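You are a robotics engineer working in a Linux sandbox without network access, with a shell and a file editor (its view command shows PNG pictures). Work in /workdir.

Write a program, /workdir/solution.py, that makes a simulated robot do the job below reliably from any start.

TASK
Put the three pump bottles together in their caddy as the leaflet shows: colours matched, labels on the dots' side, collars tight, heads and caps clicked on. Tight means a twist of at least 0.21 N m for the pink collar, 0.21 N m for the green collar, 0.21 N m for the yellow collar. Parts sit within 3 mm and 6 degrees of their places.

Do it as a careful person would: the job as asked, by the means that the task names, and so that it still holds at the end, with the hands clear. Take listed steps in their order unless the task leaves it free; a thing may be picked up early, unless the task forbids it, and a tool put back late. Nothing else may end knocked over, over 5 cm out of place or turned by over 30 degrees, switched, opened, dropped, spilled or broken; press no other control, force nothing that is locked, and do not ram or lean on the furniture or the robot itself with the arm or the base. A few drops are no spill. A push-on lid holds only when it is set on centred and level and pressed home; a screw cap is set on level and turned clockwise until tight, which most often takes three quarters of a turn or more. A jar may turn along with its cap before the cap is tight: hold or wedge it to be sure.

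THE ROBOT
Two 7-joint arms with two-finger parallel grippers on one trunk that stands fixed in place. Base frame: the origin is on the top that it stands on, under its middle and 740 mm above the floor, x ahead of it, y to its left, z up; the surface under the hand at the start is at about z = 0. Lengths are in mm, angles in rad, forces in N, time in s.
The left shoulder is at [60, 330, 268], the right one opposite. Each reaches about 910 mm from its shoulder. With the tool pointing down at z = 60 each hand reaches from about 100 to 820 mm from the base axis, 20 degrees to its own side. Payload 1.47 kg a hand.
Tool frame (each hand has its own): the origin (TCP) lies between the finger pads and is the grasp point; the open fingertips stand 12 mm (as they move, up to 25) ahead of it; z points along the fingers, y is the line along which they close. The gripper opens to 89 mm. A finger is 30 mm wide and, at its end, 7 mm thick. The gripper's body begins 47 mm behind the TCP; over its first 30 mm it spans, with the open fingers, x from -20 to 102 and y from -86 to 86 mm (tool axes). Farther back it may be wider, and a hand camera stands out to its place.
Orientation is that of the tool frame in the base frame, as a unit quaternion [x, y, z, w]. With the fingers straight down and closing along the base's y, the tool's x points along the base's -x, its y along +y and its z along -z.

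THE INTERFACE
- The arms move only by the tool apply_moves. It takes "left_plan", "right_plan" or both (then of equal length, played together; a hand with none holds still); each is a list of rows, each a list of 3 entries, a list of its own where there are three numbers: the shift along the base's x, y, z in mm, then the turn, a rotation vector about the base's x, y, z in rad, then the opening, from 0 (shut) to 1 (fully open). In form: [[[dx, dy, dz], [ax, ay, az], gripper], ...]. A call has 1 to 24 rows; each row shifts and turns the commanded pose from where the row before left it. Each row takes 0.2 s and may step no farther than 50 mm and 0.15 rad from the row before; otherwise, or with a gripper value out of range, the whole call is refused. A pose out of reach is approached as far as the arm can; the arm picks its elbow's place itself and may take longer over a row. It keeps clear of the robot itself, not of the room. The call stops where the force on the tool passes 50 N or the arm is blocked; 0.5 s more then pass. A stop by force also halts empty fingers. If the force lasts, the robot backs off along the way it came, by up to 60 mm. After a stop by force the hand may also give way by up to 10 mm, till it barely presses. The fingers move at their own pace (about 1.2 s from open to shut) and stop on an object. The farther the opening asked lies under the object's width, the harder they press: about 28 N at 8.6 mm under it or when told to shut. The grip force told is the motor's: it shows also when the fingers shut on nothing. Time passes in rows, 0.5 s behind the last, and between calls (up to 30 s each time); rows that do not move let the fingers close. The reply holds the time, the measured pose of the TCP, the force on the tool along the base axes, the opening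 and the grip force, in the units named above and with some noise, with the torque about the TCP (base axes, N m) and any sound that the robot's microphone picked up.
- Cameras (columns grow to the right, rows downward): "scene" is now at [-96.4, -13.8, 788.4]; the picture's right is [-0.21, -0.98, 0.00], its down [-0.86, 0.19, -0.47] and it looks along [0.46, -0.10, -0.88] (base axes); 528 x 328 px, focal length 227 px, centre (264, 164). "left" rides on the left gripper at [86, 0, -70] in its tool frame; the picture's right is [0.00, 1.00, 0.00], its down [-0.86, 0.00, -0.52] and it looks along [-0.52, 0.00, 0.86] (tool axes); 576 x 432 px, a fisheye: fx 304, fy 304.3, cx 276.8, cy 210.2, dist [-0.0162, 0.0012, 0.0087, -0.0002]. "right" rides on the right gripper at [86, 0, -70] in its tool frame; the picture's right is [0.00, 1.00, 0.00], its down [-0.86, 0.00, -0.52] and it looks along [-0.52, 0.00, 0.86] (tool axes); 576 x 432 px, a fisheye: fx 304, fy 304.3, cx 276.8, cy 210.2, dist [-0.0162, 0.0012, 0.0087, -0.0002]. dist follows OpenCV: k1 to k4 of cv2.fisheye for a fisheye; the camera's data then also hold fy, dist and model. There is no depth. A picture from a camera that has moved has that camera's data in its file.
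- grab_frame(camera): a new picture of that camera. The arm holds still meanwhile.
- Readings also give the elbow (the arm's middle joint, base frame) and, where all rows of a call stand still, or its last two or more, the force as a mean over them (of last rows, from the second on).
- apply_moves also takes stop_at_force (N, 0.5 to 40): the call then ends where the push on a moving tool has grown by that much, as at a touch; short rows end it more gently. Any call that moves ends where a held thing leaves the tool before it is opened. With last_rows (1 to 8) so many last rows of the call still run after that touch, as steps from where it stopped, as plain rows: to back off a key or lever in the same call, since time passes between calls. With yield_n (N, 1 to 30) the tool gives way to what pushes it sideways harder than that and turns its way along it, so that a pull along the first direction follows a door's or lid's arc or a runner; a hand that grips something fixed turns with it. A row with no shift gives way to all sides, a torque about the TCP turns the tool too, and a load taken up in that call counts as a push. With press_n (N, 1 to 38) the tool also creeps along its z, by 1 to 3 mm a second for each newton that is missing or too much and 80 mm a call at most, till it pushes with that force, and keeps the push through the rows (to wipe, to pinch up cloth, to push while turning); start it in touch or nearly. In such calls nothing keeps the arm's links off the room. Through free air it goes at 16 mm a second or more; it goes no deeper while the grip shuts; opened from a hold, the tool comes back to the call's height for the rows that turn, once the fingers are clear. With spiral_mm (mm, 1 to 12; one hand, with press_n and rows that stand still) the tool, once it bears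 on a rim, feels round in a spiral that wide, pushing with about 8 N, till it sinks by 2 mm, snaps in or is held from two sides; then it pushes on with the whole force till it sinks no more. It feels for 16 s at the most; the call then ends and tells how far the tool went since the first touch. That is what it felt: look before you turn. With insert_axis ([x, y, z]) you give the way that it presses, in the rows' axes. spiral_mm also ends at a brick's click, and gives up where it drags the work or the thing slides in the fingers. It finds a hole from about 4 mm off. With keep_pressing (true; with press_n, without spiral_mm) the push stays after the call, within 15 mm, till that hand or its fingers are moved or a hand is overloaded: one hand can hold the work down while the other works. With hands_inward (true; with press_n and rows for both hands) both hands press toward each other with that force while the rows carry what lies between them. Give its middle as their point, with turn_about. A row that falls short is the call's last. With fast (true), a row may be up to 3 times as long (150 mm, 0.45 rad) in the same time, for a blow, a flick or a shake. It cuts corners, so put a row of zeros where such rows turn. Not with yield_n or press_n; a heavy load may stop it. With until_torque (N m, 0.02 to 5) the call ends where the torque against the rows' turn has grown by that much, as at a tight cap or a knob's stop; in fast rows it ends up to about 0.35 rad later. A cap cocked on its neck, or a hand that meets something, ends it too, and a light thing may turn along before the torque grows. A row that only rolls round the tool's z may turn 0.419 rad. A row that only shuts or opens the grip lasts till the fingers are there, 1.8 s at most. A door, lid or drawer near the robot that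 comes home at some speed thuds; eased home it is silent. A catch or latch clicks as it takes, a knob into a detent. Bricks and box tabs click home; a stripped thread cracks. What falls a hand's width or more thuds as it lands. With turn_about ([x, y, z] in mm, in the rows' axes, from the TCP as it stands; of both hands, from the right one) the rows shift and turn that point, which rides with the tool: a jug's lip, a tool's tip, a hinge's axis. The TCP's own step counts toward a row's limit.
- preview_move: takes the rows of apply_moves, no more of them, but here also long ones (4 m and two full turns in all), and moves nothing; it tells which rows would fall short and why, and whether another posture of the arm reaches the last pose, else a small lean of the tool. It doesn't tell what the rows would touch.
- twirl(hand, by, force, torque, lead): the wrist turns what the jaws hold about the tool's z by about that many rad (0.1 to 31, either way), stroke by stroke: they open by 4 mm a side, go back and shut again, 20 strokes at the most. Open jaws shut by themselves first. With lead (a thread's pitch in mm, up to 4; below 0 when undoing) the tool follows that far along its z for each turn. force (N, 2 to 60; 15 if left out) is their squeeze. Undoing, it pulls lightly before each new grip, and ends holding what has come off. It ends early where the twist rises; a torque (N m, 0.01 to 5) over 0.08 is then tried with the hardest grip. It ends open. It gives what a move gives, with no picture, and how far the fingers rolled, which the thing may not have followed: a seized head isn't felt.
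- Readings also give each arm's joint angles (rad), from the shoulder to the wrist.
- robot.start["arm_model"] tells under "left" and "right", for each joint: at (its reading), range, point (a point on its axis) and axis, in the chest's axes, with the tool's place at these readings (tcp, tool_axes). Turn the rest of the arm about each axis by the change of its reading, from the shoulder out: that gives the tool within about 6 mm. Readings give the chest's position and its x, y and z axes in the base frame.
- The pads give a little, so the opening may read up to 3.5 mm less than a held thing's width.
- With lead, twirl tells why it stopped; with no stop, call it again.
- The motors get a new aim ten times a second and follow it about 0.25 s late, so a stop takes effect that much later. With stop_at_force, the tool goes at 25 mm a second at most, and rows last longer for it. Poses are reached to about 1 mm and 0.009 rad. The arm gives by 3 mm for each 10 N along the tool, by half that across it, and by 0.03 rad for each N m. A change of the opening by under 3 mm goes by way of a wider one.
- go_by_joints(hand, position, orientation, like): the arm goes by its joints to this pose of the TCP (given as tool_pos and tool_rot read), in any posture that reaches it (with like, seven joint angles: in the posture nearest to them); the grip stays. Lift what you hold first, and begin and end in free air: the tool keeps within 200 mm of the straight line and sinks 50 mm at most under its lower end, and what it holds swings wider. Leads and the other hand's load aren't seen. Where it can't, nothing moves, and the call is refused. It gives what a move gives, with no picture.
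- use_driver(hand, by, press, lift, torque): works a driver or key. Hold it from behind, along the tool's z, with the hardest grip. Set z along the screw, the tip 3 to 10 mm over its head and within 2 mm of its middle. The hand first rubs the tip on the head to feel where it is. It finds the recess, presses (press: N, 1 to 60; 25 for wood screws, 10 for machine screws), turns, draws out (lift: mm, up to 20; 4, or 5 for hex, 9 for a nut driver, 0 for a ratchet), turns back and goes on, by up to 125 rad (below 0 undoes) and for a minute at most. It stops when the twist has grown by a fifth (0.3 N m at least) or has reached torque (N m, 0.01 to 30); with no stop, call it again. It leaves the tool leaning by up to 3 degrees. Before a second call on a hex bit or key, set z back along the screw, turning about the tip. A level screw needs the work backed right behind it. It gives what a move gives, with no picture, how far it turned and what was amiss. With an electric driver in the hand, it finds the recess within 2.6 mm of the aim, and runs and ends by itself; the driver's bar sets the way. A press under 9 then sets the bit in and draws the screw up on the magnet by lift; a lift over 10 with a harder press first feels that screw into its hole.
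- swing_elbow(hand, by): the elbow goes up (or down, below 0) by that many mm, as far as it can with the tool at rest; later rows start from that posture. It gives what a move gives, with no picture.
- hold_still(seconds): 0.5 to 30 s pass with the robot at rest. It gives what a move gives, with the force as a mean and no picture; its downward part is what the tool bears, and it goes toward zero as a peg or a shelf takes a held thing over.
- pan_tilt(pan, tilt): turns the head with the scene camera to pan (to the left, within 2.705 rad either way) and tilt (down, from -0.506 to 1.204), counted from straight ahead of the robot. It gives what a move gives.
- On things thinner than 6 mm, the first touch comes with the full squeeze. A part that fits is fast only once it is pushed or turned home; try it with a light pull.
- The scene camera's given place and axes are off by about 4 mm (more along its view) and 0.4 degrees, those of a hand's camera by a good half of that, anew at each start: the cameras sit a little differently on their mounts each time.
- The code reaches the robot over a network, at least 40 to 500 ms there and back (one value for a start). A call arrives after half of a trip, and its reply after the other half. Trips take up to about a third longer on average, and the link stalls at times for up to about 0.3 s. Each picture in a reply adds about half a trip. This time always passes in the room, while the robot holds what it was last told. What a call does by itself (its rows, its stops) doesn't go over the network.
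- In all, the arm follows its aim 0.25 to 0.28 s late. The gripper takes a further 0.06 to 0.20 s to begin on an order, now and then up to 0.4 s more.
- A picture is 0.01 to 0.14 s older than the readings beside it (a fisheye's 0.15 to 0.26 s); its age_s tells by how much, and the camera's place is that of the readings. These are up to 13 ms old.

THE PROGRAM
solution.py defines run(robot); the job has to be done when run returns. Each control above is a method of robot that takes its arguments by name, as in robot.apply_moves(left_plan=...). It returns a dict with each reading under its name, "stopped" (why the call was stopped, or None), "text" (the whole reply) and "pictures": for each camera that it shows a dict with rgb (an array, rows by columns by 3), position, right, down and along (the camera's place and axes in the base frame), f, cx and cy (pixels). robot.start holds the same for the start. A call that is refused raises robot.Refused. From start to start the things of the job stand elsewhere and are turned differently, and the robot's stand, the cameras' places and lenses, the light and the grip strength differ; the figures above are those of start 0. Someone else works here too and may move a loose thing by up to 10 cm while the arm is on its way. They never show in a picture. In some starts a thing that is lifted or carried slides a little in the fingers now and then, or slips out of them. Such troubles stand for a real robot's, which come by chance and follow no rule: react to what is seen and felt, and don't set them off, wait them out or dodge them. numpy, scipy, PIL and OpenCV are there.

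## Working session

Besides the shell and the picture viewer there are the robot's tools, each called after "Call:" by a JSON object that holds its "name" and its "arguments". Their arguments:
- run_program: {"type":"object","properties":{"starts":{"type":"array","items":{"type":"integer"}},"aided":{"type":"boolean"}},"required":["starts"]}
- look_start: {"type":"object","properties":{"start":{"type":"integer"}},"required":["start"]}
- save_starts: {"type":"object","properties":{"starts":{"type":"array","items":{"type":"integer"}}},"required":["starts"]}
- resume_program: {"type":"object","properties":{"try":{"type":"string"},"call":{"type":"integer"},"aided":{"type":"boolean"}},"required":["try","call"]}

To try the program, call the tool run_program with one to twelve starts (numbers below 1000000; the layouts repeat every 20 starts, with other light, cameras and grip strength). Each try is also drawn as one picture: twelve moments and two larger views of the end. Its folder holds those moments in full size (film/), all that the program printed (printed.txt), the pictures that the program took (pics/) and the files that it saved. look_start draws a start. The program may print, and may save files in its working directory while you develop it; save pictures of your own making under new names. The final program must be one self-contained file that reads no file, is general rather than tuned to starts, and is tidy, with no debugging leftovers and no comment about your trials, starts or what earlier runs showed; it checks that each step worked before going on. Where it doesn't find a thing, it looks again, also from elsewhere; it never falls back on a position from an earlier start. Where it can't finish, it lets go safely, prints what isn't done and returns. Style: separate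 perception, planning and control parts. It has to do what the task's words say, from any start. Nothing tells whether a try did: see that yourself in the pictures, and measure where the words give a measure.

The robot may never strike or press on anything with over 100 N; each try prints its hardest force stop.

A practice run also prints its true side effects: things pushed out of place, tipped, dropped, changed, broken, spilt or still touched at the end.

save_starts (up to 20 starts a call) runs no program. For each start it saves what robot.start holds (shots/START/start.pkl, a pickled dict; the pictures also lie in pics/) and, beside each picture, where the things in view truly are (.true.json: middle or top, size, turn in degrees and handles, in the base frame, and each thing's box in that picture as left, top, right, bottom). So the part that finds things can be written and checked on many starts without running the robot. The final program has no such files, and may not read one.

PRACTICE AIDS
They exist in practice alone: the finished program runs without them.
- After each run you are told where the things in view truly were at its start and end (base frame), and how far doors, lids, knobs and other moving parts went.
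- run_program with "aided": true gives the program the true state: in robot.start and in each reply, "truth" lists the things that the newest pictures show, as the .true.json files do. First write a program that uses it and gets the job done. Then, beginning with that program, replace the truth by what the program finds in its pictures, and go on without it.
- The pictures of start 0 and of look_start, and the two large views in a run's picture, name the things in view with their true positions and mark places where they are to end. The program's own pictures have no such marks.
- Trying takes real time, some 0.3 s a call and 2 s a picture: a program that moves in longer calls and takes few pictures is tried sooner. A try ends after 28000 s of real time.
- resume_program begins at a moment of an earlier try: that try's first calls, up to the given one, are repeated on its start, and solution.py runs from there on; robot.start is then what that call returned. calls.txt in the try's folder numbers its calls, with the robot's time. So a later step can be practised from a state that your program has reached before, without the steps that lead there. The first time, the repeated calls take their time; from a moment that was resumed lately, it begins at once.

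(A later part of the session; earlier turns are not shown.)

Call:
{"name": "run_program", "arguments": {"starts": [160,161,162,163,164,165,166,167,168,169,170,171], "aided": true}}

```text
start 160: the program ran to its end; ended at 1703 s after 841 calls; force stops 0; side effects: none; picture: runs/025_start160/film.png
truly, at the start (base frame, mm): bottle caddy middle [344.0, -35.0, 20.0], turned -179.0 degrees; pink bottle middle [353.0, 59.0, 61.0], turned -163.0 degrees; pink pump middle [448.0, -461.0, 83.0], turned -90.0 degrees; green bottle middle [605.0, 148.0, 53.0], turned 63.0 degrees; green pump middle [449.0, -321.0, 83.0], turned -90.0 degrees; yellow bottle middle [390.0, 182.0, 61.0], turned -113.0 degrees; yellow pump middle [448.0, -391.0, 83.0], turned -90.0 degrees; pink collar middle [422.0, -208.0, 9.0], turned -14.0 degrees; pink pump head middle [568.0, -396.0, 8.0], turned -151.0 degrees; pink travel cap middle [192.0, 303.0, 32.0], turned -38.0 degrees; green collar middle [436.0, -268.0, 17.0], turned 33.0 degrees; green pump head middle [152.0, -468.0, 8.0], turned -163.0 degrees; green travel cap middle [528.0, 141.0, 32.0], turned -129.0 degrees; yellow collar middle [325.0, -123.0, 9.0], turned 24.0 degrees; yellow pump head middle [330.0, -202.0, 8.0], turned 178.0 degrees; yellow travel cap middle [412.0, 374.0, 32.0], turned 88.0 degrees
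truly, at the end (base frame, mm): bottle caddy middle [344.0, -35.0, 20.0], turned -179.0 degrees; pink bottle middle [419.0, -33.0, 63.0], turned -178.0 degrees; pink pump middle [419.0, -33.0, 82.0], turned -90.0 degrees; green bottle middle [343.0, -34.0, 63.0], turned -178.0 degrees; green pump middle [344.0, -34.0, 82.0], turned -85.0 degrees; yellow bottle middle [269.0, -36.0, 63.0], turned -178.0 degrees; yellow pump middle [269.0, -35.0, 82.0], turned -98.0 degrees; pink collar middle [419.0, -33.0, 112.0], turned -26.0 degrees; pink pump head middle [419.0, -30.0, 144.0], turned -180.0 degrees; pink travel cap middle [419.0, -33.0, 126.0], turned -42.0 degrees; green collar middle [343.0, -34.0, 112.0], turned 4.0 degrees; green pump head middle [343.0, -31.0, 144.0], turned -179.0 degrees; green travel cap middle [343.0, -34.0, 126.0], turned -124.0 degrees; yellow collar middle [269.0, -36.0, 112.0], turned 21.0 degrees; yellow pump head middle [269.0, -32.0, 144.0], turned -177.0 degrees; yellow travel cap middle [269.0, -36.0, 126.0], turned 78.0 degrees
All three bottles are put together.

start 161: the program ran to its end; ended at 1939 s after 959 calls; force stops 0; side effects: none; picture: runs/025_start161/film.png
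truly, at the start (base frame, mm): bottle caddy middle [395.0, 0.0, 20.0], turned -90.0 degrees; pink bottle middle [410.0, 166.0, 61.0], turned 162.0 degrees; pink pump middle [463.0, -360.0, 83.0], turned -90.0 degrees; green bottle middle [583.0, 348.0, 53.0], turned 5.0 degrees; green pump middle [463.0, -220.0, 83.0], turned -90.0 degrees; yellow bottle middle [262.0, 448.0, 53.0], turned -180.0 degrees; yellow pump middle [463.0, -290.0, 83.0], turned -90.0 degrees; pink collar middle [252.0, 16.0, 9.0], turned -23.0 degrees; pink pump head middle [338.0, -331.0, 16.0], turned -174.0 degrees; pink travel cap middle [253.0, -53.0, 32.0], turned 155.0 degrees; green collar middle [180.0, -366.0, 9.0], turned 179.0 degrees; green pump head middle [464.0, -13.0, 8.0], turned -58.0 degrees; green travel cap middle [122.0, 122.0, 32.0], turned 36.0 degrees; yellow collar middle [260.0, -296.0, 17.0], turned -101.0 degrees; yellow pump head middle [367.0, -287.0, 16.0], turned -118.0 degrees; yellow travel cap middle [194.0, 317.0, 19.0], turned 88.0 degrees
truly, at the end (base frame, mm): bottle caddy middle [395.0, 0.0, 20.0], turned -90.0 degrees; pink bottle middle [395.0, 74.0, 63.0], turned -90.0 degrees; pink pump middle [395.0, 75.0, 82.0], turned -113.0 degrees; green bottle middle [395.0, 0.0, 63.0], turned -90.0 degrees; yellow bottle middle [395.0, -75.0, 63.0], turned -90.0 degrees; yellow pump middle [395.0, -75.0, 82.0], turned -92.0 degrees; pink collar middle [395.0, 74.0, 112.0], turned -47.0 degrees; pink pump head middle [392.0, 75.0, 144.0], turned -90.0 degrees; pink travel cap middle [395.0, 74.0, 126.0], turned 141.0 degrees; green collar middle [395.0, 0.0, 112.0], turned 142.0 degrees; green pump head middle [392.0, 0.0, 144.0], turned -90.0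 degrees; green travel cap middle [395.0, 0.0, 126.0], turned 64.0 degrees; yellow collar middle [395.0, -75.0, 112.0], turned -111.0 degrees; yellow pump head middle [392.0, -75.0, 144.0], turned -88.0 degrees; yellow travel cap middle [395.0, -75.0, 126.0], turned -37.0 degrees; bottle leaflet middle [618.0, 16.0, 133.0], turned -88.0 degrees
All three bottles are put together.

start 162: the program ran to its end; ended at 1778 s after 829 calls; force stops 0; side effects: none; picture: runs/025_start162/film.png
truly, at the start (base frame, mm): bottle caddy middle [305.0, 9.0, 20.0], turned -101.0 degrees; pink bottle middle [328.0, 178.0, 61.0], turned 59.0 degrees; pink pump middle [340.0, -362.0, 83.0], turned -91.0 degrees; green bottle middle [209.0, 308.0, 61.0], turned 110.0 degrees; green pump middle [344.0, -222.0, 83.0], turned -91.0 degrees; yellow bottle middle [69.0, 157.0, 53.0], turned -167.0 degrees; yellow pump middle [342.0, -292.0, 83.0], turned -91.0 degrees; pink collar middle [455.0, -357.0, 9.0], turned 120.0 degrees; pink pump head middle [247.0, -368.0, 16.0], turned -25.0 degrees; pink travel cap middle [293.0, 486.0, 32.0], turned 177.0 degrees; green collar middle [130.0, -33.0, 9.0], turned -174.0 degrees; green pump head middle [188.0, 23.0, 8.0], turned 108.0 degrees; green travel cap middle [173.0, 118.0, 32.0], turned -6.0 degrees; yellow collar middle [387.0, -462.0, 9.0], turned 53.0 degrees; yellow pump head middle [216.0, -232.0, 16.0], turned -15.0 degrees; yellow travel cap middle [442.0, 383.0, 19.0], turned -84.0 degrees
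truly, at the end (base frame, mm): bottle caddy middle [305.0, 9.0, 20.0], turned -101.0 degrees; pink bottle middle [320.0, 83.0, 63.0], turned -102.0 degrees; pink pump middle [320.0, 84.0, 82.0], turned -88.0 degrees; green bottle middle [305.0, 9.0, 63.0], turned -101.0 degrees; green pump middle [305.0, 9.0, 82.0], turned -89.0 degrees; yellow bottle middle [291.0, -64.0, 63.0], turned -100.0 degrees; yellow pump middle [291.0, -64.0, 82.0], turned -95.0 degrees; pink collar middle [320.0, 83.0, 112.0], turned 99.0 degrees; pink pump head middle [317.0, 84.0, 144.0], turned -100.0 degrees; pink travel cap middle [320.0, 83.0, 126.0], turned 171.0 degrees; green collar middle [305.0, 9.0, 112.0], turned 165.0 degrees; green pump head middle [302.0, 9.0, 144.0], turned -101.0 degrees; green travel cap middle [305.0, 9.0, 126.0], turned 30.0 degrees; yellow collar middle [291.0, -64.0, 112.0], turned 47.0 degrees; yellow pump head middle [288.0, -63.0, 144.0], turned -101.0 degrees; yellow travel cap middle [291.0, -64.0, 126.0], turned -32.0 degrees
All three bottles are put together.

start 163: the program ran to its end; ended at 1699 s after 908 calls; force stops 0; side effects: none; picture: runs/025_start163/film.png
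truly, at the start (base frame, mm): bottle caddy middle [317.0, -128.0, 20.0], turned 42.0 degrees; pink bottle middle [317.0, 199.0, 61.0], turned -22.0 degrees; pink pump middle [397.0, -513.0, 83.0], turned -83.0 degrees; green bottle middle [337.0, 358.0, 53.0], turned -162.0 degrees; green pump middle [380.0, -374.0, 83.0], turned -83.0 degrees; yellow bottle middle [385.0, 65.0, 61.0], turned -33.0 degrees; yellow pump middle [389.0, -443.0, 83.0], turned -83.0 degrees; pink collar middle [293.0, -510.0, 17.0], turned -152.0 degrees; pink pump head middle [175.0, -369.0, 16.0], turned -90.0 degrees; pink travel cap middle [92.0, 9.0, 32.0], turned 16.0 degrees; green collar middle [282.0, -354.0, 17.0], turned 27.0 degrees; green pump head middle [165.0, -496.0, 7.0], turned -69.0 degrees; green travel cap middle [335.0, 297.0, 36.0], turned 91.0 degrees; yellow collar middle [311.0, -287.0, 9.0], turned 103.0 degrees; yellow pump head middle [164.0, -221.0, 8.0], turned -118.0 degrees; yellow travel cap middle [301.0, 84.0, 40.0], turned -168.0 degrees
truly, at the end (base frame, mm): bottle caddy middle [316.0, -127.0, 20.0], turned 41.0 degrees; pink bottle middle [259.0, -176.0, 63.0], turned 41.0 degrees; pink pump middle [259.0, -175.0, 82.0], turned -85.0 degrees; green bottle middle [316.0, -127.0, 63.0], turned 40.0 degrees; yellow bottle middle [373.0, -78.0, 63.0], turned 41.0 degrees; yellow pump middle [373.0, -78.0, 82.0], turned -74.0 degrees; pink collar middle [259.0, -176.0, 112.0], turned -153.0 degrees; pink pump head middle [261.0, -177.0, 144.0], turned 41.0 degrees; pink travel cap middle [259.0, -176.0, 126.0], turned 4.0 degrees; green collar middle [316.0, -127.0, 112.0], turned 39.0 degrees; green travel cap middle [316.0, -127.0, 126.0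], turned 101.0 degrees; yellow collar middle [373.0, -78.0, 112.0], turned 83.0 degrees; yellow pump head middle [376.0, -80.0, 144.0], turned 44.0 degrees; yellow travel cap middle [373.0, -78.0, 126.0], turned -166.0 degrees; bottle leaflet middle [566.0, -137.0, 133.0], turned -92.0 degrees; pump board middle [301.0, -454.0, 58.0], turned -83.0 degrees
All three bottles are put together.

start 164: the program ran to its end; ended at 2190 s after 1259 calls; force stops 0; side effects: none; picture: runs/025_start164/film.png
truly, at the start (base frame, mm): bottle caddy middle [350.0, -21.0, 20.0], turned -133.0 degrees; pink bottle middle [608.0, 368.0, 53.0], turned -87.0 degrees; pink pump middle [463.0, -360.0, 83.0], turned -90.0 degrees; green bottle middle [169.0, 270.0, 23.0], turned -75.0 degrees; green pump middle [463.0, -220.0, 83.0], turned -90.0 degrees; yellow bottle middle [183.0, 144.0, 53.0], turned -179.0 degrees; yellow pump middle [463.0, -290.0, 83.0], turned -90.0 degrees; pink collar middle [518.0, -333.0, 9.0], turned -53.0 degrees; pink pump head middle [436.0, -453.0, 8.0], turned -141.0 degrees; pink travel cap middle [280.0, 389.0, 40.0], turned -3.0 degrees; green collar middle [176.0, -213.0, 9.0], turned -56.0 degrees; green pump head middle [487.0, -25.0, 8.0], turned 3.0 degrees; green travel cap middle [421.0, 141.0, 32.0], turned 45.0 degrees; yellow collar middle [342.0, -189.0, 17.0], turned 103.0 degrees; yellow pump head middle [391.0, -249.0, 16.0], turned 80.0 degrees; yellow travel cap middle [370.0, 426.0, 40.0], turned -61.0 degrees
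truly, at the end (base frame, mm): bottle caddy middle [350.0, -21.0, 20.0], turned -134.0 degrees; pink bottle middle [402.0, 33.0, 63.0], turned -134.0 degrees; pink pump middle [402.0, 34.0, 82.0], turned -94.0 degrees; green bottle middle [350.0, -20.0, 63.0], turned -134.0 degrees; green pump middle [350.0, -21.0, 82.0], turned -79.0 degrees; yellow bottle middle [299.0, -75.0, 63.0], turned -133.0 degrees; yellow pump middle [298.0, -75.0, 82.0], turned -97.0 degrees; pink collar middle [402.0, 33.0, 112.0], turned -55.0 degrees; pink pump head middle [400.0, 36.0, 144.0], turned -133.0 degrees; pink travel cap middle [402.0, 33.0, 126.0], turned -52.0 degrees; green collar middle [350.0, -20.0, 112.0], turned -44.0 degrees; green pump head middle [348.0, -18.0, 144.0], turned -135.0 degrees; green travel cap middle [350.0, -20.0, 126.0], turned 43.0 degrees; yellow collar middle [299.0, -75.0, 112.0], turned 97.0 degrees; yellow pump head middle [296.0, -73.0, 144.0], turned -132.0 degrees; yellow travel cap middle [299.0, -75.0, 126.0], turned -55.0 degrees
All three bottles are put together.

start 165: the program ran to its end; ended at 1812 s after 953 calls; force stops 0; side effects: none; picture: runs/025_start165/film.png
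truly, at the start (base frame, mm): bottle caddy middle [183.0, -105.0, 20.0], turned -16.0 degrees; pink bottle middle [174.0, 313.0, 61.0], turned 130.0 degrees; pink pump middle [363.0, -410.0, 83.0], turned -90.0 degrees; green bottle middle [85.0, 161.0, 53.0], turned -118.0 degrees; green pump middle [363.0, -270.0, 83.0], turned -90.0 degrees; yellow bottle middle [370.0, 411.0, 23.0], turned -59.0 degrees; yellow pump middle [363.0, -340.0, 83.0], turned -90.0 degrees; pink collar middle [95.0, -418.0, 9.0], turned -11.0 degrees; pink pump head middle [68.0, -225.0, 8.0], turned -95.0 degrees; pink travel cap middle [255.0, 31.0, 32.0], turned 154.0 degrees; green collar middle [305.0, -331.0, 17.0], turned -3.0 degrees; green pump head middle [303.0, -261.0, 16.0], turned -103.0 degrees; green travel cap middle [353.0, 61.0, 32.0], turned 78.0 degrees; yellow collar middle [192.0, -398.0, 17.0], turned -63.0 degrees; yellow pump head middle [140.0, -211.0, 7.0], turned -136.0 degrees; yellow travel cap middle [96.0, 14.0, 32.0], turned 36.0 degrees
truly, at the end (base frame, mm): bottle caddy middle [183.0, -105.0, 20.0], turned -16.0 degrees; pink bottle middle [111.0, -84.0, 63.0], turned -16.0 degrees; pink pump middle [111.0, -85.0, 82.0], turned -109.0 degrees; green bottle middle [183.0, -106.0, 63.0], turned -15.0 degrees; yellow bottle middle [254.0, -127.0, 63.0], turned -16.0 degrees; yellow pump middle [253.0, -127.0, 82.0], turned -81.0 degrees; pink collar middle [111.0, -84.0, 112.0], turned -42.0 degrees; pink pump head middle [110.0, -88.0, 144.0], turned -16.0 degrees; pink travel cap middle [111.0, -84.0, 126.0], turned 178.0 degrees; green collar middle [183.0, -106.0, 112.0], turned -92.0 degrees; green travel cap middle [183.0, -106.0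, 126.0], turned 61.0 degrees; yellow collar middle [254.0, -127.0, 112.0], turned -59.0 degrees; yellow pump head middle [252.0, -130.0, 144.0], turned -15.0 degrees; yellow travel cap middle [254.0, -127.0, 126.0], turned 41.0 degrees; bottle leaflet middle [514.0, -27.0, 133.0], turned -91.0 degrees; pump board middle [274.0, -340.0, 58.0], turned -90.0 degrees
All three bottles are put together.

start 166: the program ran to its end; ended at 4121 s after 3005 calls; force stops 0; side effects: none; picture: runs/025_start166/film.png
truly, at the start (base frame, mm): bottle caddy middle [423.0, -2.0, 20.0], turned -111.0 degrees; pink bottle middle [185.0, 419.0, 53.0], turned -143.0 degrees; pink pump middle [435.0, -364.0, 83.0], turned -98.0 degrees; green bottle middle [556.0, 367.0, 23.0], turned -4.0 degrees; green pump middle [454.0, -225.0, 83.0], turned -98.0 degrees; yellow bottle middle [385.0, 232.0, 61.0], turned -29.0 degrees; yellow pump middle [444.0, -295.0, 83.0], turned -98.0 degrees; pink collar middle [525.0, -285.0, 9.0], turned -96.0 degrees; pink pump head middle [575.0, -258.0, 8.0], turned -107.0 degrees; pink travel cap middle [251.0, 206.0, 40.0], turned -42.0 degrees; green collar middle [376.0, -470.0, 9.0], turned 171.0 degrees; green pump head middle [279.0, -415.0, 8.0], turned -5.0 degrees; green travel cap middle [395.0, 349.0, 40.0], turned 1.0 degrees; yellow collar middle [243.0, 21.0, 9.0], turned 83.0 degrees; yellow pump head middle [274.0, -81.0, 8.0], turned 176.0 degrees; yellow travel cap middle [416.0, 476.0, 19.0], turned -98.0 degrees
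truly, at the end (base frame, mm): bottle caddy middle [423.0, -2.0, 20.0], turned -111.0 degrees; pink bottle middle [450.0, 69.0, 63.0], turned -111.0 degrees; pink pump middle [449.0, 68.0, 82.0], turned -120.0 degrees; green bottle middle [155.0, -92.0, 53.0], turned 60.0 degrees; green pump middle [454.0, -225.0, 83.0], turned -98.0 degrees; yellow bottle middle [306.0, -228.0, 61.0], turned -119.0 degrees; yellow pump middle [445.0, -294.0, 83.0], turned -98.0 degrees; pink collar middle [450.0, 69.0, 112.0], turned -115.0 degrees; pink pump head middle [446.0, 70.0, 144.0], turned -111.0 degrees; pink travel cap middle [450.0, 69.0, 126.0], turned -26.0 degrees; green collar middle [376.0, -470.0, 9.0], turned 171.0 degrees; green pump head middle [279.0, -415.0, 8.0], turned -5.0 degrees; green travel cap middle [395.0, 349.0, 40.0], turned 1.0 degrees; yellow collar middle [243.0, 21.0, 9.0], turned 83.0 degrees; yellow pump head middle [274.0, -81.0, 8.0], turned 176.0 degrees; yellow travel cap middle [416.0, 476.0, 19.0], turned -98.0 degrees
Not done: the green bottle: it does not go on.
Not done: the yellow bottle: it does not go on.
Not done: the green pump: an earlier step is not done.
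Not done: the yellow pump: an earlier step is not done.
Not done: the green collar: an earlier step is not done.
Not done: the yellow collar: an earlier step is not done.
Not done: the green head: an earlier step is not done.
Not done: the yellow head: an earlier step is not done.
Not done: the green cap: an earlier step is not done.
Not done: the yellow cap: an earlier step is not done.

start 167: the program ran to its end; ended at 2548 s after 1534 calls; force stops 0; side effects: none; picture: runs/025_start167/film.png
truly, at the start (base frame, mm): bottle caddy middle [361.0, -33.0, 20.0], turned -91.0 degrees; pink bottle middle [199.0, 332.0, 23.0], turned 79.0 degrees; pink pump middle [463.0, -410.0, 83.0], turned -90.0 degrees; green bottle middle [464.0, -128.0, 53.0], turned 169.0 degrees; green pump middle [463.0, -270.0, 83.0], turned -90.0 degrees; yellow bottle middle [642.0, 254.0, 53.0], turned -33.0 degrees; yellow pump middle [463.0, -340.0, 83.0], turned -90.0 degrees; pink collar middle [77.0, -173.0, 9.0], turned 98.0 degrees; pink pump head middle [526.0, -295.0, 8.0], turned 139.0 degrees; pink travel cap middle [250.0, -43.0, 32.0], turned -177.0 degrees; green collar middle [315.0, -387.0, 17.0], turned 178.0 degrees; green pump head middle [162.0, -206.0, 8.0], turned -119.0 degrees; green travel cap middle [330.0, 357.0, 40.0], turned -109.0 degrees; yellow collar middle [203.0, -507.0, 9.0], turned -159.0 degrees; yellow pump head middle [219.0, -139.0, 8.0], turned -145.0 degrees; yellow travel cap middle [189.0, 106.0, 32.0], turned -110.0 degrees
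truly, at the end (base frame, mm): bottle caddy middle [361.0, -33.0, 20.0], turned -91.0 degrees; pink bottle middle [267.0, 62.0, 26.0], turned -130.0 degrees; pink pump middle [255.0, 47.0, 23.0], turned 172.0 degrees; green bottle middle [361.0, -33.0, 63.0], turned -91.0 degrees; green pump middle [361.0, -33.0, 82.0], turned -99.0 degrees; yellow bottle middle [360.0, -107.0, 63.0], turned -91.0 degrees; yellow pump middle [360.0, -107.0, 82.0], turned 4.0 degrees; pink collar middle [235.0, 25.0, 21.0], turned -9.0 degrees; pink pump head middle [217.0, -1.0, 18.0], turned -34.0 degrees; pink travel cap middle [176.0, 2.0, 32.0], turned -132.0 degrees; green collar middle [361.0, -33.0, 112.0], turned 171.0 degrees; green pump head middle [358.0, -33.0, 144.0], turned -91.0 degrees; green travel cap middle [361.0, -33.0, 126.0], turned -144.0 degrees; yellow collar middle [360.0, -107.0, 112.0], turned -155.0 degrees; yellow pump head middle [357.0, -107.0, 144.0], turned -91.0 degrees; yellow travel cap middle [360.0, -107.0, 126.0], turned -106.0 degrees
Not done: the pink cap: its bottle is not in its place.

start 168: the program ran to its end; ended at 1642 s after 817 calls; force stops 0; side effects: none; picture: runs/025_start168/film.png
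truly, at the start (base frame, mm): bottle caddy middle [317.0, 33.0, 20.0], turned -169.0 degrees; pink bottle middle [395.0, 197.0, 61.0], turned 42.0 degrees; pink pump middle [463.0, -360.0, 83.0], turned -90.0 degrees; green bottle middle [406.0, 377.0, 61.0], turned -114.0 degrees; green pump middle [463.0, -220.0, 83.0], turned -90.0 degrees; yellow bottle middle [631.0, 379.0, 53.0], turned -162.0 degrees; yellow pump middle [463.0, -290.0, 83.0], turned -90.0 degrees; pink collar middle [417.0, -114.0, 9.0], turned 152.0 degrees; pink pump head middle [524.0, -286.0, 8.0], turned -171.0 degrees; pink travel cap middle [99.0, 67.0, 32.0], turned 15.0 degrees; green collar middle [339.0, -251.0, 17.0], turned -90.0 degrees; green pump head middle [425.0, -57.0, 8.0], turned 73.0 degrees; green travel cap middle [564.0, 286.0, 32.0], turned 5.0 degrees; yellow collar middle [204.0, -98.0, 9.0], turned 71.0 degrees; yellow pump head middle [313.0, -336.0, 16.0], turned -146.0 degrees; yellow travel cap middle [134.0, 183.0, 32.0], turned 161.0 degrees
truly, at the end (base frame, mm): bottle caddy middle [317.0, 34.0, 20.0], turned -169.0 degrees; pink bottle middle [391.0, 49.0, 63.0], turned -168.0 degrees; pink pump middle [391.0, 49.0, 82.0], turned -80.0 degrees; green bottle middle [317.0, 34.0, 63.0], turned -168.0 degrees; green pump middle [317.0, 34.0, 82.0], turned -90.0 degrees; yellow bottle middle [244.0, 20.0, 63.0], turned -169.0 degrees; yellow pump middle [245.0, 19.0, 82.0], turned -85.0 degrees; pink collar middle [391.0, 49.0, 112.0], turned 151.0 degrees; pink pump head middle [391.0, 52.0, 144.0], turned -169.0 degrees; pink travel cap middle [391.0, 49.0, 126.0], turned 7.0 degrees; green collar middle [317.0, 34.0, 112.0], turned -93.0 degrees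; green pump head middle [316.0, 37.0, 144.0], turned -169.0 degrees; green travel cap middle [317.0, 34.0, 126.0], turned 2.0 degrees; yellow collar middle [244.0, 20.0, 112.0], turned 46.0 degrees; yellow pump head middle [245.0, 22.0, 144.0], turned -169.0 degrees; yellow travel cap middle [244.0, 20.0, 126.0], turned 172.0 degrees
All three bottles are put together.

start 169: the program ran to its end; ended at 1474 s after 780 calls; force stops 0; side effects: none; picture: runs/025_start169/film.png
truly, at the start (base frame, mm): bottle caddy middle [416.0, 3.0, 20.0], turned 81.0 degrees; pink bottle middle [165.0, 96.0, 53.0], turned 159.0 degrees; pink pump middle [455.0, -381.0, 83.0], turned -91.0 degrees; green bottle middle [421.0, 331.0, 61.0], turned 59.0 degrees; green pump middle [456.0, -241.0, 83.0], turned -91.0 degrees; yellow bottle middle [579.0, 372.0, 23.0], turned -11.0 degrees; yellow pump middle [456.0, -311.0, 83.0], turned -91.0 degrees; pink collar middle [340.0, -289.0, 17.0], turned 180.0 degrees; pink pump head middle [225.0, 40.0, 8.0], turned -179.0 degrees; pink travel cap middle [315.0, 21.0, 32.0], turned -127.0 degrees; green collar middle [281.0, -260.0, 17.0], turned 94.0 degrees; green pump head middle [528.0, -351.0, 8.0], turned 137.0 degrees; green travel cap middle [286.0, 345.0, 40.0], turned 21.0 degrees; yellow collar middle [200.0, -255.0, 9.0], turned -42.0 degrees; yellow pump head middle [621.0, -270.0, 8.0], turned 122.0 degrees; yellow travel cap middle [406.0, 493.0, 32.0], turned 115.0 degrees
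truly, at the end (base frame, mm): bottle caddy middle [416.0, 3.0, 20.0], turned 81.0 degrees; pink bottle middle [404.0, -72.0, 63.0], turned 81.0 degrees; green bottle middle [415.0, 3.0, 63.0], turned 81.0 degrees; yellow bottle middle [427.0, 77.0, 63.0], turned 81.0 degrees; yellow pump middle [428.0, 77.0, 82.0], turned -94.0 degrees; pink collar middle [404.0, -72.0, 112.0], turned 157.0 degrees; pink travel cap middle [404.0, -72.0, 126.0], turned -126.0 degrees; green collar middle [415.0, 3.0, 112.0], turned 81.0 degrees; green travel cap middle [415.0, 3.0, 126.0], turned 20.0 degrees; yellow collar middle [427.0, 77.0, 112.0], turned -47.0 degrees; yellow pump head middle [431.0, 77.0, 144.0], turned 80.0 degrees; yellow travel cap middle [427.0, 77.0, 126.0], turned 68.0 degrees; bottle leaflet middle [617.0, 8.0, 133.0], turned -92.0 degrees; bottle board middle [375.0, 290.0, 4.0], turned -90.0 degrees; pump board middle [367.0, -310.0, 58.0], turned -91.0 degrees
All three bottles are put together.

start 170: the program ran to its end; ended at 1778 s after 859 calls; force stops 0; side effects: none; picture: runs/025_start170/film.png
truly, at the start (base frame, mm): bottle caddy middle [191.0, -149.0, 20.0], turned -109.0 degrees; pink bottle middle [138.0, 254.0, 53.0], turned 46.0 degrees; pink pump middle [413.0, -510.0, 83.0], turned -90.0 degrees; green bottle middle [343.0, -88.0, 53.0], turned -73.0 degrees; green pump middle [413.0, -370.0, 83.0], turned -90.0 degrees; yellow bottle middle [544.0, 286.0, 53.0], turned -35.0 degrees; yellow pump middle [413.0, -440.0, 83.0], turned -90.0 degrees; pink collar middle [450.0, -632.0, 9.0], turned 36.0 degrees; pink pump head middle [57.0, -425.0, 8.0], turned -169.0 degrees; pink travel cap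 middle [280.0, 357.0, 32.0], turned -61.0 degrees; green collar middle [255.0, -618.0, 9.0], turned 42.0 degrees; green pump head middle [192.0, -307.0, 8.0], turned 77.0 degrees; green travel cap middle [209.0, 85.0, 40.0], turned 87.0 degrees; yellow collar middle [487.0, -403.0, 9.0], turned 114.0 degrees; yellow pump head middle [192.0, -345.0, 8.0], turned -98.0 degrees; yellow travel cap middle [418.0, -111.0, 32.0], turned 50.0 degrees
truly, at the end (base frame, mm): bottle caddy middle [191.0, -149.0, 20.0], turned -109.0 degrees; pink bottle middle [216.0, -78.0, 63.0], turned -110.0 degrees; pink pump middle [216.0, -78.0, 82.0], turned -88.0 degrees; green bottle middle [191.0, -149.0, 63.0], turned -110.0 degrees; green pump middle [191.0, -149.0, 82.0], turned -92.0 degrees; yellow bottle middle [166.0, -219.0, 63.0], turned -109.0 degrees; yellow pump middle [166.0, -220.0, 82.0], turned -89.0 degrees; pink collar middle [216.0, -78.0, 112.0], turned 31.0 degrees; pink pump head middle [213.0, -77.0, 144.0], turned -110.0 degrees; pink travel cap middle [216.0, -78.0, 126.0], turned -79.0 degrees; green collar middle [191.0, -149.0, 112.0], turned 42.0 degrees; green pump head middle [189.0, -148.0, 144.0], turned -110.0 degrees; green travel cap middle [191.0, -149.0, 126.0], turned 81.0 degrees; yellow collar middle [166.0, -219.0, 112.0], turned -176.0 degrees; yellow pump head middle [163.0, -219.0, 144.0], turned -109.0 degrees; yellow travel cap middle [166.0, -219.0, 126.0], turned 76.0 degrees
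All three bottles are put together.

start 171: the program ran to its end; ended at 1802 s after 922 calls; force stops 0; side effects: none; picture: runs/025_start171/film.png
truly, at the start (base frame, mm): bottle caddy middle [239.0, -184.0, 20.0], turned 164.0 degrees; pink bottle middle [151.0, 58.0, 23.0], turned -49.0 degrees; pink pump middle [413.0, -510.0, 83.0], turned -90.0 degrees; green bottle middle [429.0, -41.0, 53.0], turned 99.0 degrees; green pump middle [413.0, -370.0, 83.0], turned -90.0 degrees; yellow bottle middle [53.0, 215.0, 53.0], turned -164.0 degrees; yellow pump middle [413.0, -440.0, 83.0], turned -90.0 degrees; pink collar middle [172.0, -628.0, 9.0], turned 51.0 degrees; pink pump head middle [376.0, -593.0, 8.0], turned 145.0 degrees; pink travel cap middle [428.0, -162.0, 32.0], turned -162.0 degrees; green collar middle [159.0, -460.0, 9.0], turned -135.0 degrees; green pump head middle [365.0, -481.0, 16.0], turned -153.0 degrees; green travel cap middle [308.0, 326.0, 32.0], turned -6.0 degrees; yellow collar middle [543.0, -464.0, 9.0], turned -60.0 degrees; yellow pump head middle [306.0, -405.0, 16.0], turned -88.0 degrees; yellow travel cap middle [324.0, -63.0, 32.0], turned -164.0 degrees
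truly, at the end (base frame, mm): bottle caddy middle [239.0, -184.0, 20.0], turned 164.0 degrees; pink bottle middle [310.0, -206.0, 63.0], turned 164.0 degrees; pink pump middle [310.0, -206.0, 82.0], turned -88.0 degrees; green bottle middle [239.0, -185.0, 63.0], turned 164.0 degrees; green pump middle [239.0, -185.0, 82.0], turned -82.0 degrees; yellow bottle middle [168.0, -163.0, 63.0], turned 163.0 degrees; yellow pump middle [167.0, -164.0, 82.0], turned -87.0 degrees; pink collar middle [310.0, -206.0, 112.0], turned 29.0 degrees; pink pump head middle [311.0, -203.0, 144.0], turned 161.0 degrees; pink travel cap middle [310.0, -206.0, 126.0], turned -157.0 degrees; green collar middle [239.0, -185.0, 112.0], turned 139.0 degrees; green pump head middle [240.0, -182.0, 144.0], turned 164.0 degrees; green travel cap middle [239.0, -185.0, 126.0], turned -27.0 degrees; yellow collar middle [168.0, -163.0, 112.0], turned -80.0 degrees; yellow pump head middle [168.0, -161.0, 144.0], turned 165.0 degrees; yellow travel cap middle [168.0, -163.0, 126.0], turned -166.0 degrees
All three bottles are put together.
```

```bash
cd /workdir; sed -n 1,110p runs/025_start166/log.txt | cut -c1-170
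```

```text
62s #54 find_furniture None table [ -56. -700.  744.  700.] (6s cpu)
131s #87 orient_caddy 0.76 
131s #87 survey 
   caddy err[-0.5  0.9 -0. ] tilt 0+0 yaw+0 leaflet True boards 2 rack True (21s cpu)
131s #87 grasp yellow head right tilt0>seat open31 
131s #87 gets_hemmed_in yellow head False 
131s #87 grasp yellow head right tilt0>seat open31 
131s #87 gets_hemmed_in yellow head False 
144s #96 update pink bottle q0.77 lead0.32 since0 err[-0.5  0.4  0.2] tilt 0+0 yaw-0 
154s #102 update pink bottle q0.82 lead1.15 since0 err[-0.4  0.4  0.2] tilt 0+0 yaw+0 
154s #102 still_there pink cap False err[-0.4  0.7  0.1] tilt 0+0 
154s #102 grasp pink bottle left tilt15>seat open60 
169s #111 pick w46.0 err[-1.  -0.4  0.3] tilt 0+0 yaw-0 
179s #116 fit_hold v29 d[ 0.7  0.1 -0.6] [-0.2 -0.6 -0.1] err[-0.3  0.8 -0.1] tilt 1-1 yaw+0 
181s #119 fit_hold v30 d[-0.  -0.  -0.1] [ 0.  -0.1  0.1] err[-0.   1.3  0.6] tilt 1-1 yaw+0 
181s #119   follow caddy 1 True q [0.75] d[0.2 0.4] err[-0.3  1.3 -0. ] tilt 0+0 yaw+0
181s #119   follow caddy 1 True q [0.75] d[ 0. -0.] err[-0.3  1.3 -0. ] tilt 0+0 yaw+0
189s #123   feel 6.0 touch h0.8 off [-0.3  0.6] 
203s #132   follow caddy 1 True q [0.8] d[-0.5 -0.4] err[-0.8  0.9 -0. ] tilt 0+0 yaw+0
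203s #132   follow caddy 1 True q [0.8] d[-0. -0.] err[-0.8  0.9 -0. ] tilt 0+0 yaw+0
203s #132 seat_offset pink bottle [ 0.7  0.2 -0.4] err[-0.3  0.1  0. ] tilt 0+0 yaw+0 
203s #132 label_score 0.85 
203s #132 install pink bottle seated=True err[-0.3  0.1  0. ] tilt 0+0 yaw+0

218s #140 update green bottle q0.81 lead0.23 since0 err[-0.5  0.5  0.2] tilt 90-0 
230s #148 update green bottle q0.80 lead0.80 since0 err[-0.4  0.6  0.2] tilt 90-0 
230s #148 grasp green bottle left tilt0>0 open60 
254s #159 pick w45.8 err[-0.4  0.6 -0.1] tilt 90-0 
267s #164 fit_hold v38 d[-0.5  0.1  4.5] [ 0.   2.9 -0. ] err[-0.4 -0.1 -0.1] tilt 87+0 
291s #180 update green bottle q0.75 lead0.78 since39 err[-0.4  0.3  0.1] tilt 90-0 
291s #180 grasp green bottle right tilt45>45 open60 
314s #192 pick w45.9 err[ 0.6 -1.   0.1] tilt 90-0 
326s #197 fit_hold v42 d[0.7 0.1 0.1] [-0.  -0.6  0. ] err[-0.4  0.3  1.1] tilt 0+0 yaw+0 
344s #210 update green bottle q0.78 lead0.00 since43 err[-0.4  0.7  0.2] tilt 0+0 yaw+0 
354s #218 update green bottle q0.77 lead0.86 since43 err[-0.5  0.6  0.3] tilt 0+0 yaw+0 
354s #218 grasp green bottle right tilt0>seat open60 
373s #227 pick w45.9 err[-0.6  1.2 25.5] tilt 10-10 
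386s #233 fit_hold v48 d[ 0.4 -0.1 -0. ] [-0.   0.1 -0. ] err[ -6.9 -17.1  29.4] tilt 43-43 
388s #236 fit_hold v49 d[ 0.2 -0.1 -0. ] [-0.   0.3 -0.1] err[-4.5 -8.8 30.8] tilt 27-26 
388s #236   follow caddy 2 False q [0.27, 0.23] d[0. 0.] err[-0.8  0.9 -0. ] tilt 0+0 yaw+0
388s #236   follow caddy 2 True q [0.27, 0.57] d[1.5 2.6] err[ 0.7  3.5 -0. ] tilt 0+0 yaw+0
388s #236   follow caddy 1 True q [0.28] d[0.8 1.9] err[ 1.4  5.5 -0. ] tilt 0+0 yaw+0
390s #238   feel 6.0 touch h59.2 off [1.1 1.3] 
392s #240   feel 6.0 touch h57.7 off [ 0.3 -0.2] 
394s #242   feel 6.0 touch h58.0 off [-0.9 -2.2] 
395s #244   feel 6.0 touch h58.6 off [-0.5  2.1] 
397s #246   feel 6.0 touch h57.9 off [ 2.  -0.7] 
401s #251 fit_hold v50 d[ 0.4 -0.1 -0. ] [-0.   0.1 -0. ] err[ -6.8 -14.7  28.4] tilt 40-40 
403s #254 fit_hold v51 d[ 0.  -0.1 -0. ] [ 0.1  0.4 -0.1] err[-3.6 -6.5 29.5] tilt 24-24 
403s #254   follow caddy 2 True q [0.31, 0.48] d[-0.1  0.2] err[ 1.3  5.6 -0. ] tilt 0+0 yaw+0
403s #254   follow caddy 1 True q [0.31] d[0. 0.] err[ 1.3  5.7 -0. ] tilt 0+0 yaw+0
405s #256   feel 6.0 touch h59.5 off [1.1 0.7] 
407s #258   feel 6.0 touch h57.1 off [0.8 0.4] 
409s #260   feel 6.0 touch h57.2 off [-1.4 -1.6] 
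411s #262   feel 6.0 touch h57.5 off [-0.4  0.9] 
413s #264   feel 6.0 touch h57.3 off [ 2.2 -0.3] 
414s #266 SETBACK it does not go on
426s #271 fit_hold v52 d[0.6 0.3 8.3] [-0.3  9.8  0.4] err[ 2.5  5.1 24.2] tilt 18-8 
428s #273   feel 4.0 touch h18.6 off [ 0.5 -0. ] 
434s #281 still_there green bottle False err[ 7.9 14.9 28.6] tilt 0+0 yaw+0 
434s #281 update green bottle q0.77 lead0.00 since53 err[-0.4 -0.1  0.2] tilt 0+0 yaw-0 
447s #289 update green bottle q0.79 lead0.80 since53 err[-0.5 -0.1  0.4] tilt 0+0 yaw-0 
447s #289 grasp green bottle right tilt0>seat open60 
469s #299 pick w46.0 err[-0.9  0.7  0.2] tilt 0+0 yaw-1 
481s #305 fit_hold v58 d[-0.   0.1  4.8] [ 0.1 -0.3 -0.1] err[-0.8  0.3  0.4] tilt 0+1 yaw+0 
483s #308 fit_hold v59 d[-0.2  0.1  0.1] [-0.1 -0.  -0.6] err[-0.2 -0.2  1.3] tilt 0+1 yaw+1 
483s #308   follow caddy 2 True q [0.53, 0.27] d[0.9 2.4] err[ 2.3  8.  -0. ] tilt 0+0 yaw+0
483s #308   follow caddy 1 True q [0.54] d[0. 0.] err[ 2.3  8.  -0. ] tilt 0+0 yaw+0
490s #314   feel 6.0 touch h30.9 off [-1.   0.9] 
493s #317   feel 6.0 touch h31.1 off [1.  0.9] 
497s #321   feel 6.0 touch h31.3 off [ 0.6 -0.1] 
502s #326   feel 6.0 touch h31.2 off [0.7 0.7] 
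507s #332   feel 6.0 touch h30.9 off [-0.6 -0.1] 
511s #337 fit_hold v60 d[ 0.1  0.  -0.1] [-0.1  0.   0.2] err[-0.   0.5  0.8] tilt 1-1 yaw+1 
513s #340 fit_hold v61 d[-0.5 -0.1  0.2] [ 0.1 -0.4 -0.2] err[-1.1 -0.1  1.1] tilt 1-1 yaw+1 
513s #340   follow caddy 2 True q [0.47, 0.28] d[0.4 1.1] err[ 2.7  9.2 -0. ] tilt 0+0 yaw+0
513s #340   follow caddy 1 True q [0.47] d[0.2 0.6] err[ 3.   9.8 -0. ] tilt 0+0 yaw+0
518s #344   feel 6.0 touch h30.4 off [-0.1 -0.3] 
524s #350   feel 6.0 touch h30.6 off [0.  0.5] 
531s #357   feel 6.0 touch h30.4 off [ 1.1 -0.2] 
536s #362   feel 6.0 touch h30.6 off [0.3 0.1] 
542s #369   feel 6.0 touch h30.7 off [1.  0.3] 
544s #371 SETBACK it does not go on
556s #376 fit_hold v62 d[-0.3  0.2  5.4] [-0.2  0.7  0.3] err[-0.9  0.9  0.3] tilt 1-0 yaw+1 
560s #379   feel 3.0 touch h-9.5 off [-0.1  1.7] 
566s #387 update green bottle q0.76 lead0.00 since63 err[-0.7  0.3  0.1] tilt 0+0 yaw-0 
580s #395 update green bottle q0.77 lead0.83 since63 err[-0.9  0.1  0.4] tilt 0+0 yaw+0 
580s #395 grasp green bottle right tilt0>seat open60 (10s cpu)
602s #403 pick w46.0 err[-1.   0.9  0.1] tilt 0+0 yaw+0 
613s #408 fit_hold v68 d[ 0.2 -0.2 -0.2] [ 0.5 -0.3 -0.1] err[-0.5  0.8  0.8] tilt 1-0 yaw+0 
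613s #408   follow caddy 2 True q [0.56, 0.0] d[0.1 0.1] err[ 3.1  9.9 -0. ] tilt 0+0 yaw+0
613s #408   follow caddy 1 True q [0.56] d[0. 0.] err[ 3.1  9.9 -0. ] tilt 0+0 yaw+0
618s #413   feel 6.0 touch h31.0 off [ 0.4 -0.1] 
622s #417   feel 6.0 touch h31.2 off [1.8 0.2] 
626s #421   feel 6.0 touch h31.2 off [0.6 0.5] 
629s #424   feel 6.0 touch h31.2 off [0.1 0.1] 
632s #427   feel 6.0 touch h31.2 off [2.1 0.2] 
634s #431 fit_hold v69 d[ 0.1 -0.  -0.1] [-0.1 -0.1  0.1] err[-0.3  0.6  0.8] tilt 0+0 yaw+0 
634s #431   follow caddy 2 True q [0.57, 0.0] d[0.  0.5] err[ 3.1 10.4 -0. ] tilt 0+0 yaw+0
634s #431   follow caddy 1 True q [0.57] d[ 0. -0.] err[ 3.1 10.4 -0. ] tilt 0+0 yaw+0
639s #435   feel 6.0 touch h30.9 off [-0.2  1. ] 
644s #440   feel 6.0 touch h31.0 off [0.8 0.6] 
649s #446   feel 6.0 touch h30.9 off [0.7 0.3] 
655s #452   feel 6.0 touch h30.9 off [-0.2  0.7] 
662s #459   feel 6.0 touch h31.2 off [0.4 0.9] 
663s #461 SETBACK it does not go on
675s #466 fit_hold v70 d[-0.1  0.2  0. ] [-0.4 -0.3  0.3] err[-0.8  0.8  1. ] tilt 1-0 yaw-0 
680s #469   feel 3.0 touch h-9.3 off [-0.1  1.9] 
686s #477 update green bottle q0.84 lead0.00 since71 err[-0.9  0.7  0.2] tilt 0+0 yaw-0 
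692s #483 update green bottle q0.83 lead0.82 since71 err[-1.   0.7  0.4] tilt 0+0 yaw-0 
```

```bash
cd /workdir; awk '/install yellow head/{on=1} on' runs/025_start167/log.txt | head -70 | cut -c1-170
```

```text
1694s #963 install yellow head seated=True err[ 0.8 -0.8 -0.2] tilt 0+0 yaw+1

1698s #969 update pink cap q0.81 lead0.95 since0 err[ 1.  -0.3 -0. ] tilt 0+0 
1698s #969 grasp pink cap right tilt0>seat open53 
1718s #979 pick w38.5 err[ 0.8 -0.6  0.1] tilt 0+0 
1723s #983 fit_hold v171 d[-0.8 -0.  -0.1] [-0.   0.2 -0.1] err[ 0.5 -0.4  0.1] tilt 0+0 
1725s #986 fit_hold v172 d[-0.2 -0.1 -0. ] [-0.2  0.5 -0. ] err[ 1.5 -1.   0.3] tilt 0+1 
1725s #986   follow caddy 4 True q [0.47, 0.71, 0.53, 0.63] d[ 0.4 -1.1] err[ 0.7 -1.3 -0.2] tilt 0+0 yaw-0
1725s #986   follow pink bottle 1 True q [0.72] d[ 0.1 -0. ] err[ 0.6 -0.4 -0.2] tilt 0+0 yaw-0
1733s #990   feel 6.0 touch h1.6 off [-0.   0.6] 
1735s #991   feel 15.0 free h1.0 off [0.4 1.1] 
1737s #992   feel 15.0 free h0.1 off [0.8 0.3] snap
1738s #993   feel 7.0 free h0.0 off [0.7 0.6] snap
1741s #995 SETBACK the right hand did not arrive (None)
1757s #1006 update pink cap q0.80 lead0.82 since173 err[ 1.6 -1.8 -0.9] tilt 0+5 
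1757s #1006 grasp pink cap left tilt5>seat open53 
1773s #1016 TRUTH MOVE pink bottle [362.0, 43.0, 63.0] -91.0 0 -> [361.0, 44.0, 114.0] -91.0 0
1773s #1016 TRUTH MOVE pink pump [362.0, 42.0, 83.0] -85.0 0 -> [361.0, 43.0, 133.0] -85.0 0
1773s #1016 TRUTH MOVE pink collar [362.0, 42.0, 113.0] 85.0 0 -> [361.0, 43.0, 163.0] 85.0 0
1773s #1016 TRUTH MOVE pink pump head [359.0, 42.0, 144.0] -91.0 0 -> [358.0, 43.0, 194.0] -91.0 0
1773s #1016 pick w38.6 err[ 1.7 -1.1 -1.1] tilt 0+4 
1774s #1017 TRUTH MOVE pink bottle [361.0, 44.0, 114.0] -91.0 0 -> [358.0, 47.0, 146.0] -92.0 5
1774s #1017 TRUTH MOVE pink pump [361.0, 43.0, 133.0] -85.0 0 -> [359.0, 46.0, 165.0] -86.0 5
1774s #1017 TRUTH MOVE pink collar [361.0, 43.0, 163.0] 85.0 0 -> [361.0, 44.0, 195.0] 84.0 5
1774s #1017 TRUTH MOVE pink pump head [358.0, 43.0, 194.0] -91.0 0 -> [360.0, 43.0, 227.0] -92.0 4
1775s #1018 TRUTH MOVE pink bottle [358.0, 47.0, 146.0] -92.0 5 -> [412.0, 14.0, 146.0] -92.0 4
1775s #1018 TRUTH MOVE pink pump [359.0, 46.0, 165.0] -86.0 5 -> [413.0, 13.0, 165.0] -86.0 4
1775s #1018 TRUTH MOVE pink collar [361.0, 44.0, 195.0] 84.0 5 -> [415.0, 12.0, 195.0] 84.0 4
1775s #1018 TRUTH MOVE pink pump head [360.0, 43.0, 227.0] -92.0 4 -> [414.0, 11.0, 227.0] -92.0 4
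1776s #1020 fit_hold v176 d[-0.7 -0.1 -0.2] [-0.   0.2 -0. ] err[ 1.5 -2.  -1.1] tilt 4-4 
1777s #1021 TRUTH MOVE pink bottle [412.0, 15.0, 146.0] -92.0 4 -> [359.0, 47.0, 146.0] -92.0 5
1777s #1021 TRUTH MOVE pink pump [413.0, 14.0, 165.0] -86.0 4 -> [360.0, 46.0, 166.0] -86.0 5
1777s #1021 TRUTH MOVE pink collar [415.0, 13.0, 195.0] 84.0 4 -> [362.0, 45.0, 196.0] 84.0 5
1777s #1021 TRUTH MOVE pink pump head [414.0, 11.0, 226.0] -92.0 4 -> [361.0, 43.0, 227.0] -92.0 4
1778s #1023 fit_hold v177 d[ 0.4  0.4 -0.2] [ 0.3  0.2 -0.1] err[ 1.7 -1.3 -0.3] tilt 4-4 
1778s #1023   follow caddy 4 True q [0.58, 0.05, 0.51, 0.65] d[-0.3 -0.4] err[ 0.4 -1.7 -0.2] tilt 0+0 yaw-0
1778s #1023   follow pink bottle 1 False q [0.05] d[0. 0.] err[  3.3  -5.8 -83.2] tilt 4-4 yaw+2
1778s #1023 SETBACK its bottle is not in its place
1780s #1024 TRUTH MOVE pink bottle [359.0, 47.0, 146.0] -92.0 4 -> [360.0, 42.0, 112.0] -91.0 0
1780s #1024 TRUTH MOVE pink pump [360.0, 46.0, 166.0] -86.0 4 -> [360.0, 42.0, 131.0] -85.0 0
1780s #1024 TRUTH MOVE pink collar [362.0, 45.0, 196.0] 84.0 4 -> [360.0, 42.0, 161.0] 86.0 0
1780s #1024 TRUTH MOVE pink pump head [361.0, 43.0, 227.0] -92.0 4 -> [357.0, 41.0, 193.0] -91.0 1
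1781s #1026 fit_hold v178 d[ 0.2  0.1 -0.1] [0.3 0.3 0. ] err[ 1.2 -1.4 -0.1] tilt 0+4 
1782s #1027 TRUTH MOVE pink bottle [360.0, 42.0, 112.0] -91.0 0 -> [363.0, 43.0, 112.0] -91.0 1
1782s #1027 TRUTH MOVE pink pump [360.0, 42.0, 132.0] -85.0 0 -> [363.0, 43.0, 131.0] -85.0 1
1783s #1028 TRUTH MOVE pink bottle [363.0, 43.0, 112.0] -91.0 1 -> [364.0, 43.0, 93.0] -91.0 1
1783s #1028 TRUTH MOVE pink pump [363.0, 43.0, 131.0] -85.0 1 -> [363.0, 43.0, 112.0] -85.0 1
1783s #1028 TRUTH MOVE pink collar [362.0, 43.0, 161.0] 85.0 1 -> [363.0, 43.0, 142.0] 85.0 1
1783s #1028 TRUTH MOVE pink pump head [359.0, 42.0, 192.0] -92.0 1 -> [359.0, 42.0, 173.0] -92.0 1
1783s #1028   feel 4.0 touch h29.6 off [0.2 0.5] 
1784s #1029 TRUTH MOVE pink bottle [364.0, 43.0, 93.0] -91.0 1 -> [355.0, 44.0, 88.0] -90.0 11
1784s #1029 TRUTH MOVE pink pump [363.0, 43.0, 112.0] -85.0 1 -> [351.0, 44.0, 107.0] -84.0 11
1784s #1029 TRUTH MOVE pink collar [363.0, 43.0, 142.0] 85.0 1 -> [345.0, 45.0, 137.0] 87.0 11
1784s #1029 TRUTH MOVE pink pump head [359.0, 42.0, 173.0] -92.0 1 -> [336.0, 46.0, 167.0] -90.0 12
1785s #1030 TRUTH MOVE pink bottle [355.0, 44.0, 88.0] -90.0 11 -> [309.0, 45.0, 58.0] -89.0 116
1785s #1030 TRUTH MOVE pink pump [351.0, 44.0, 107.0] -84.0 11 -> [291.0, 45.0, 50.0] -92.0 116
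1785s #1030 TRUTH MOVE pink collar [345.0, 45.0, 137.0] 87.0 11 -> [264.0, 44.0, 37.0] 93.0 116
1785s #1030 TRUTH MOVE pink pump head [336.0, 46.0, 167.0] -90.0 12 -> [238.0, 43.0, 20.0] -89.0 116
1785s #1030 TRUTH MOVE pink travel cap [342.0, 45.0, 150.0] -170.0 11 -> [252.0, 44.0, 31.0] -22.0 116
1789s #1036 still_there pink cap False err[111.6  -2.5 124.5] tilt 116-111 
1789s #1036 update pink cap q0.22 lead0.34 since179 LOST true [252.0, 44.0, 31.0] 
1800s #1044 update pink cap q0.68 lead0.17 since179 err[ 1.8 -1.6 -6.1] tilt 116-14 
1809s #1050 update pink cap q0.82 lead0.25 since179 err[ 0.6 -0.9 -0.9] tilt 116-1 
1809s #1050 grasp pink cap left tilt5>5 open53 
1824s #1059 TRUTH MOVE pink bottle [309.0, 45.0, 58.0] -89.0 116 -> [309.0, 45.0, 94.0] -89.0 116
1824s #1059 TRUTH MOVE pink pump [291.0, 44.0, 50.0] -91.0 116 -> [291.0, 45.0, 85.0] -91.0 116
1824s #1059 TRUTH MOVE pink collar [264.0, 44.0, 37.0] 93.0 116 -> [264.0, 44.0, 72.0] 93.0 116
1824s #1059 TRUTH MOVE pink pump head [237.0, 43.0, 20.0] -89.0 116 -> [237.0, 43.0, 56.0] -89.0 116
1824s #1059 pick w38.3 err[ 0.2 -0.8 -0.5] tilt 116-0 
1829s #1060 TRUTH MOVE pink bottle [309.0, 45.0, 94.0] -89.0 116 -> [242.0, -14.0, 92.0] -60.0 115
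```

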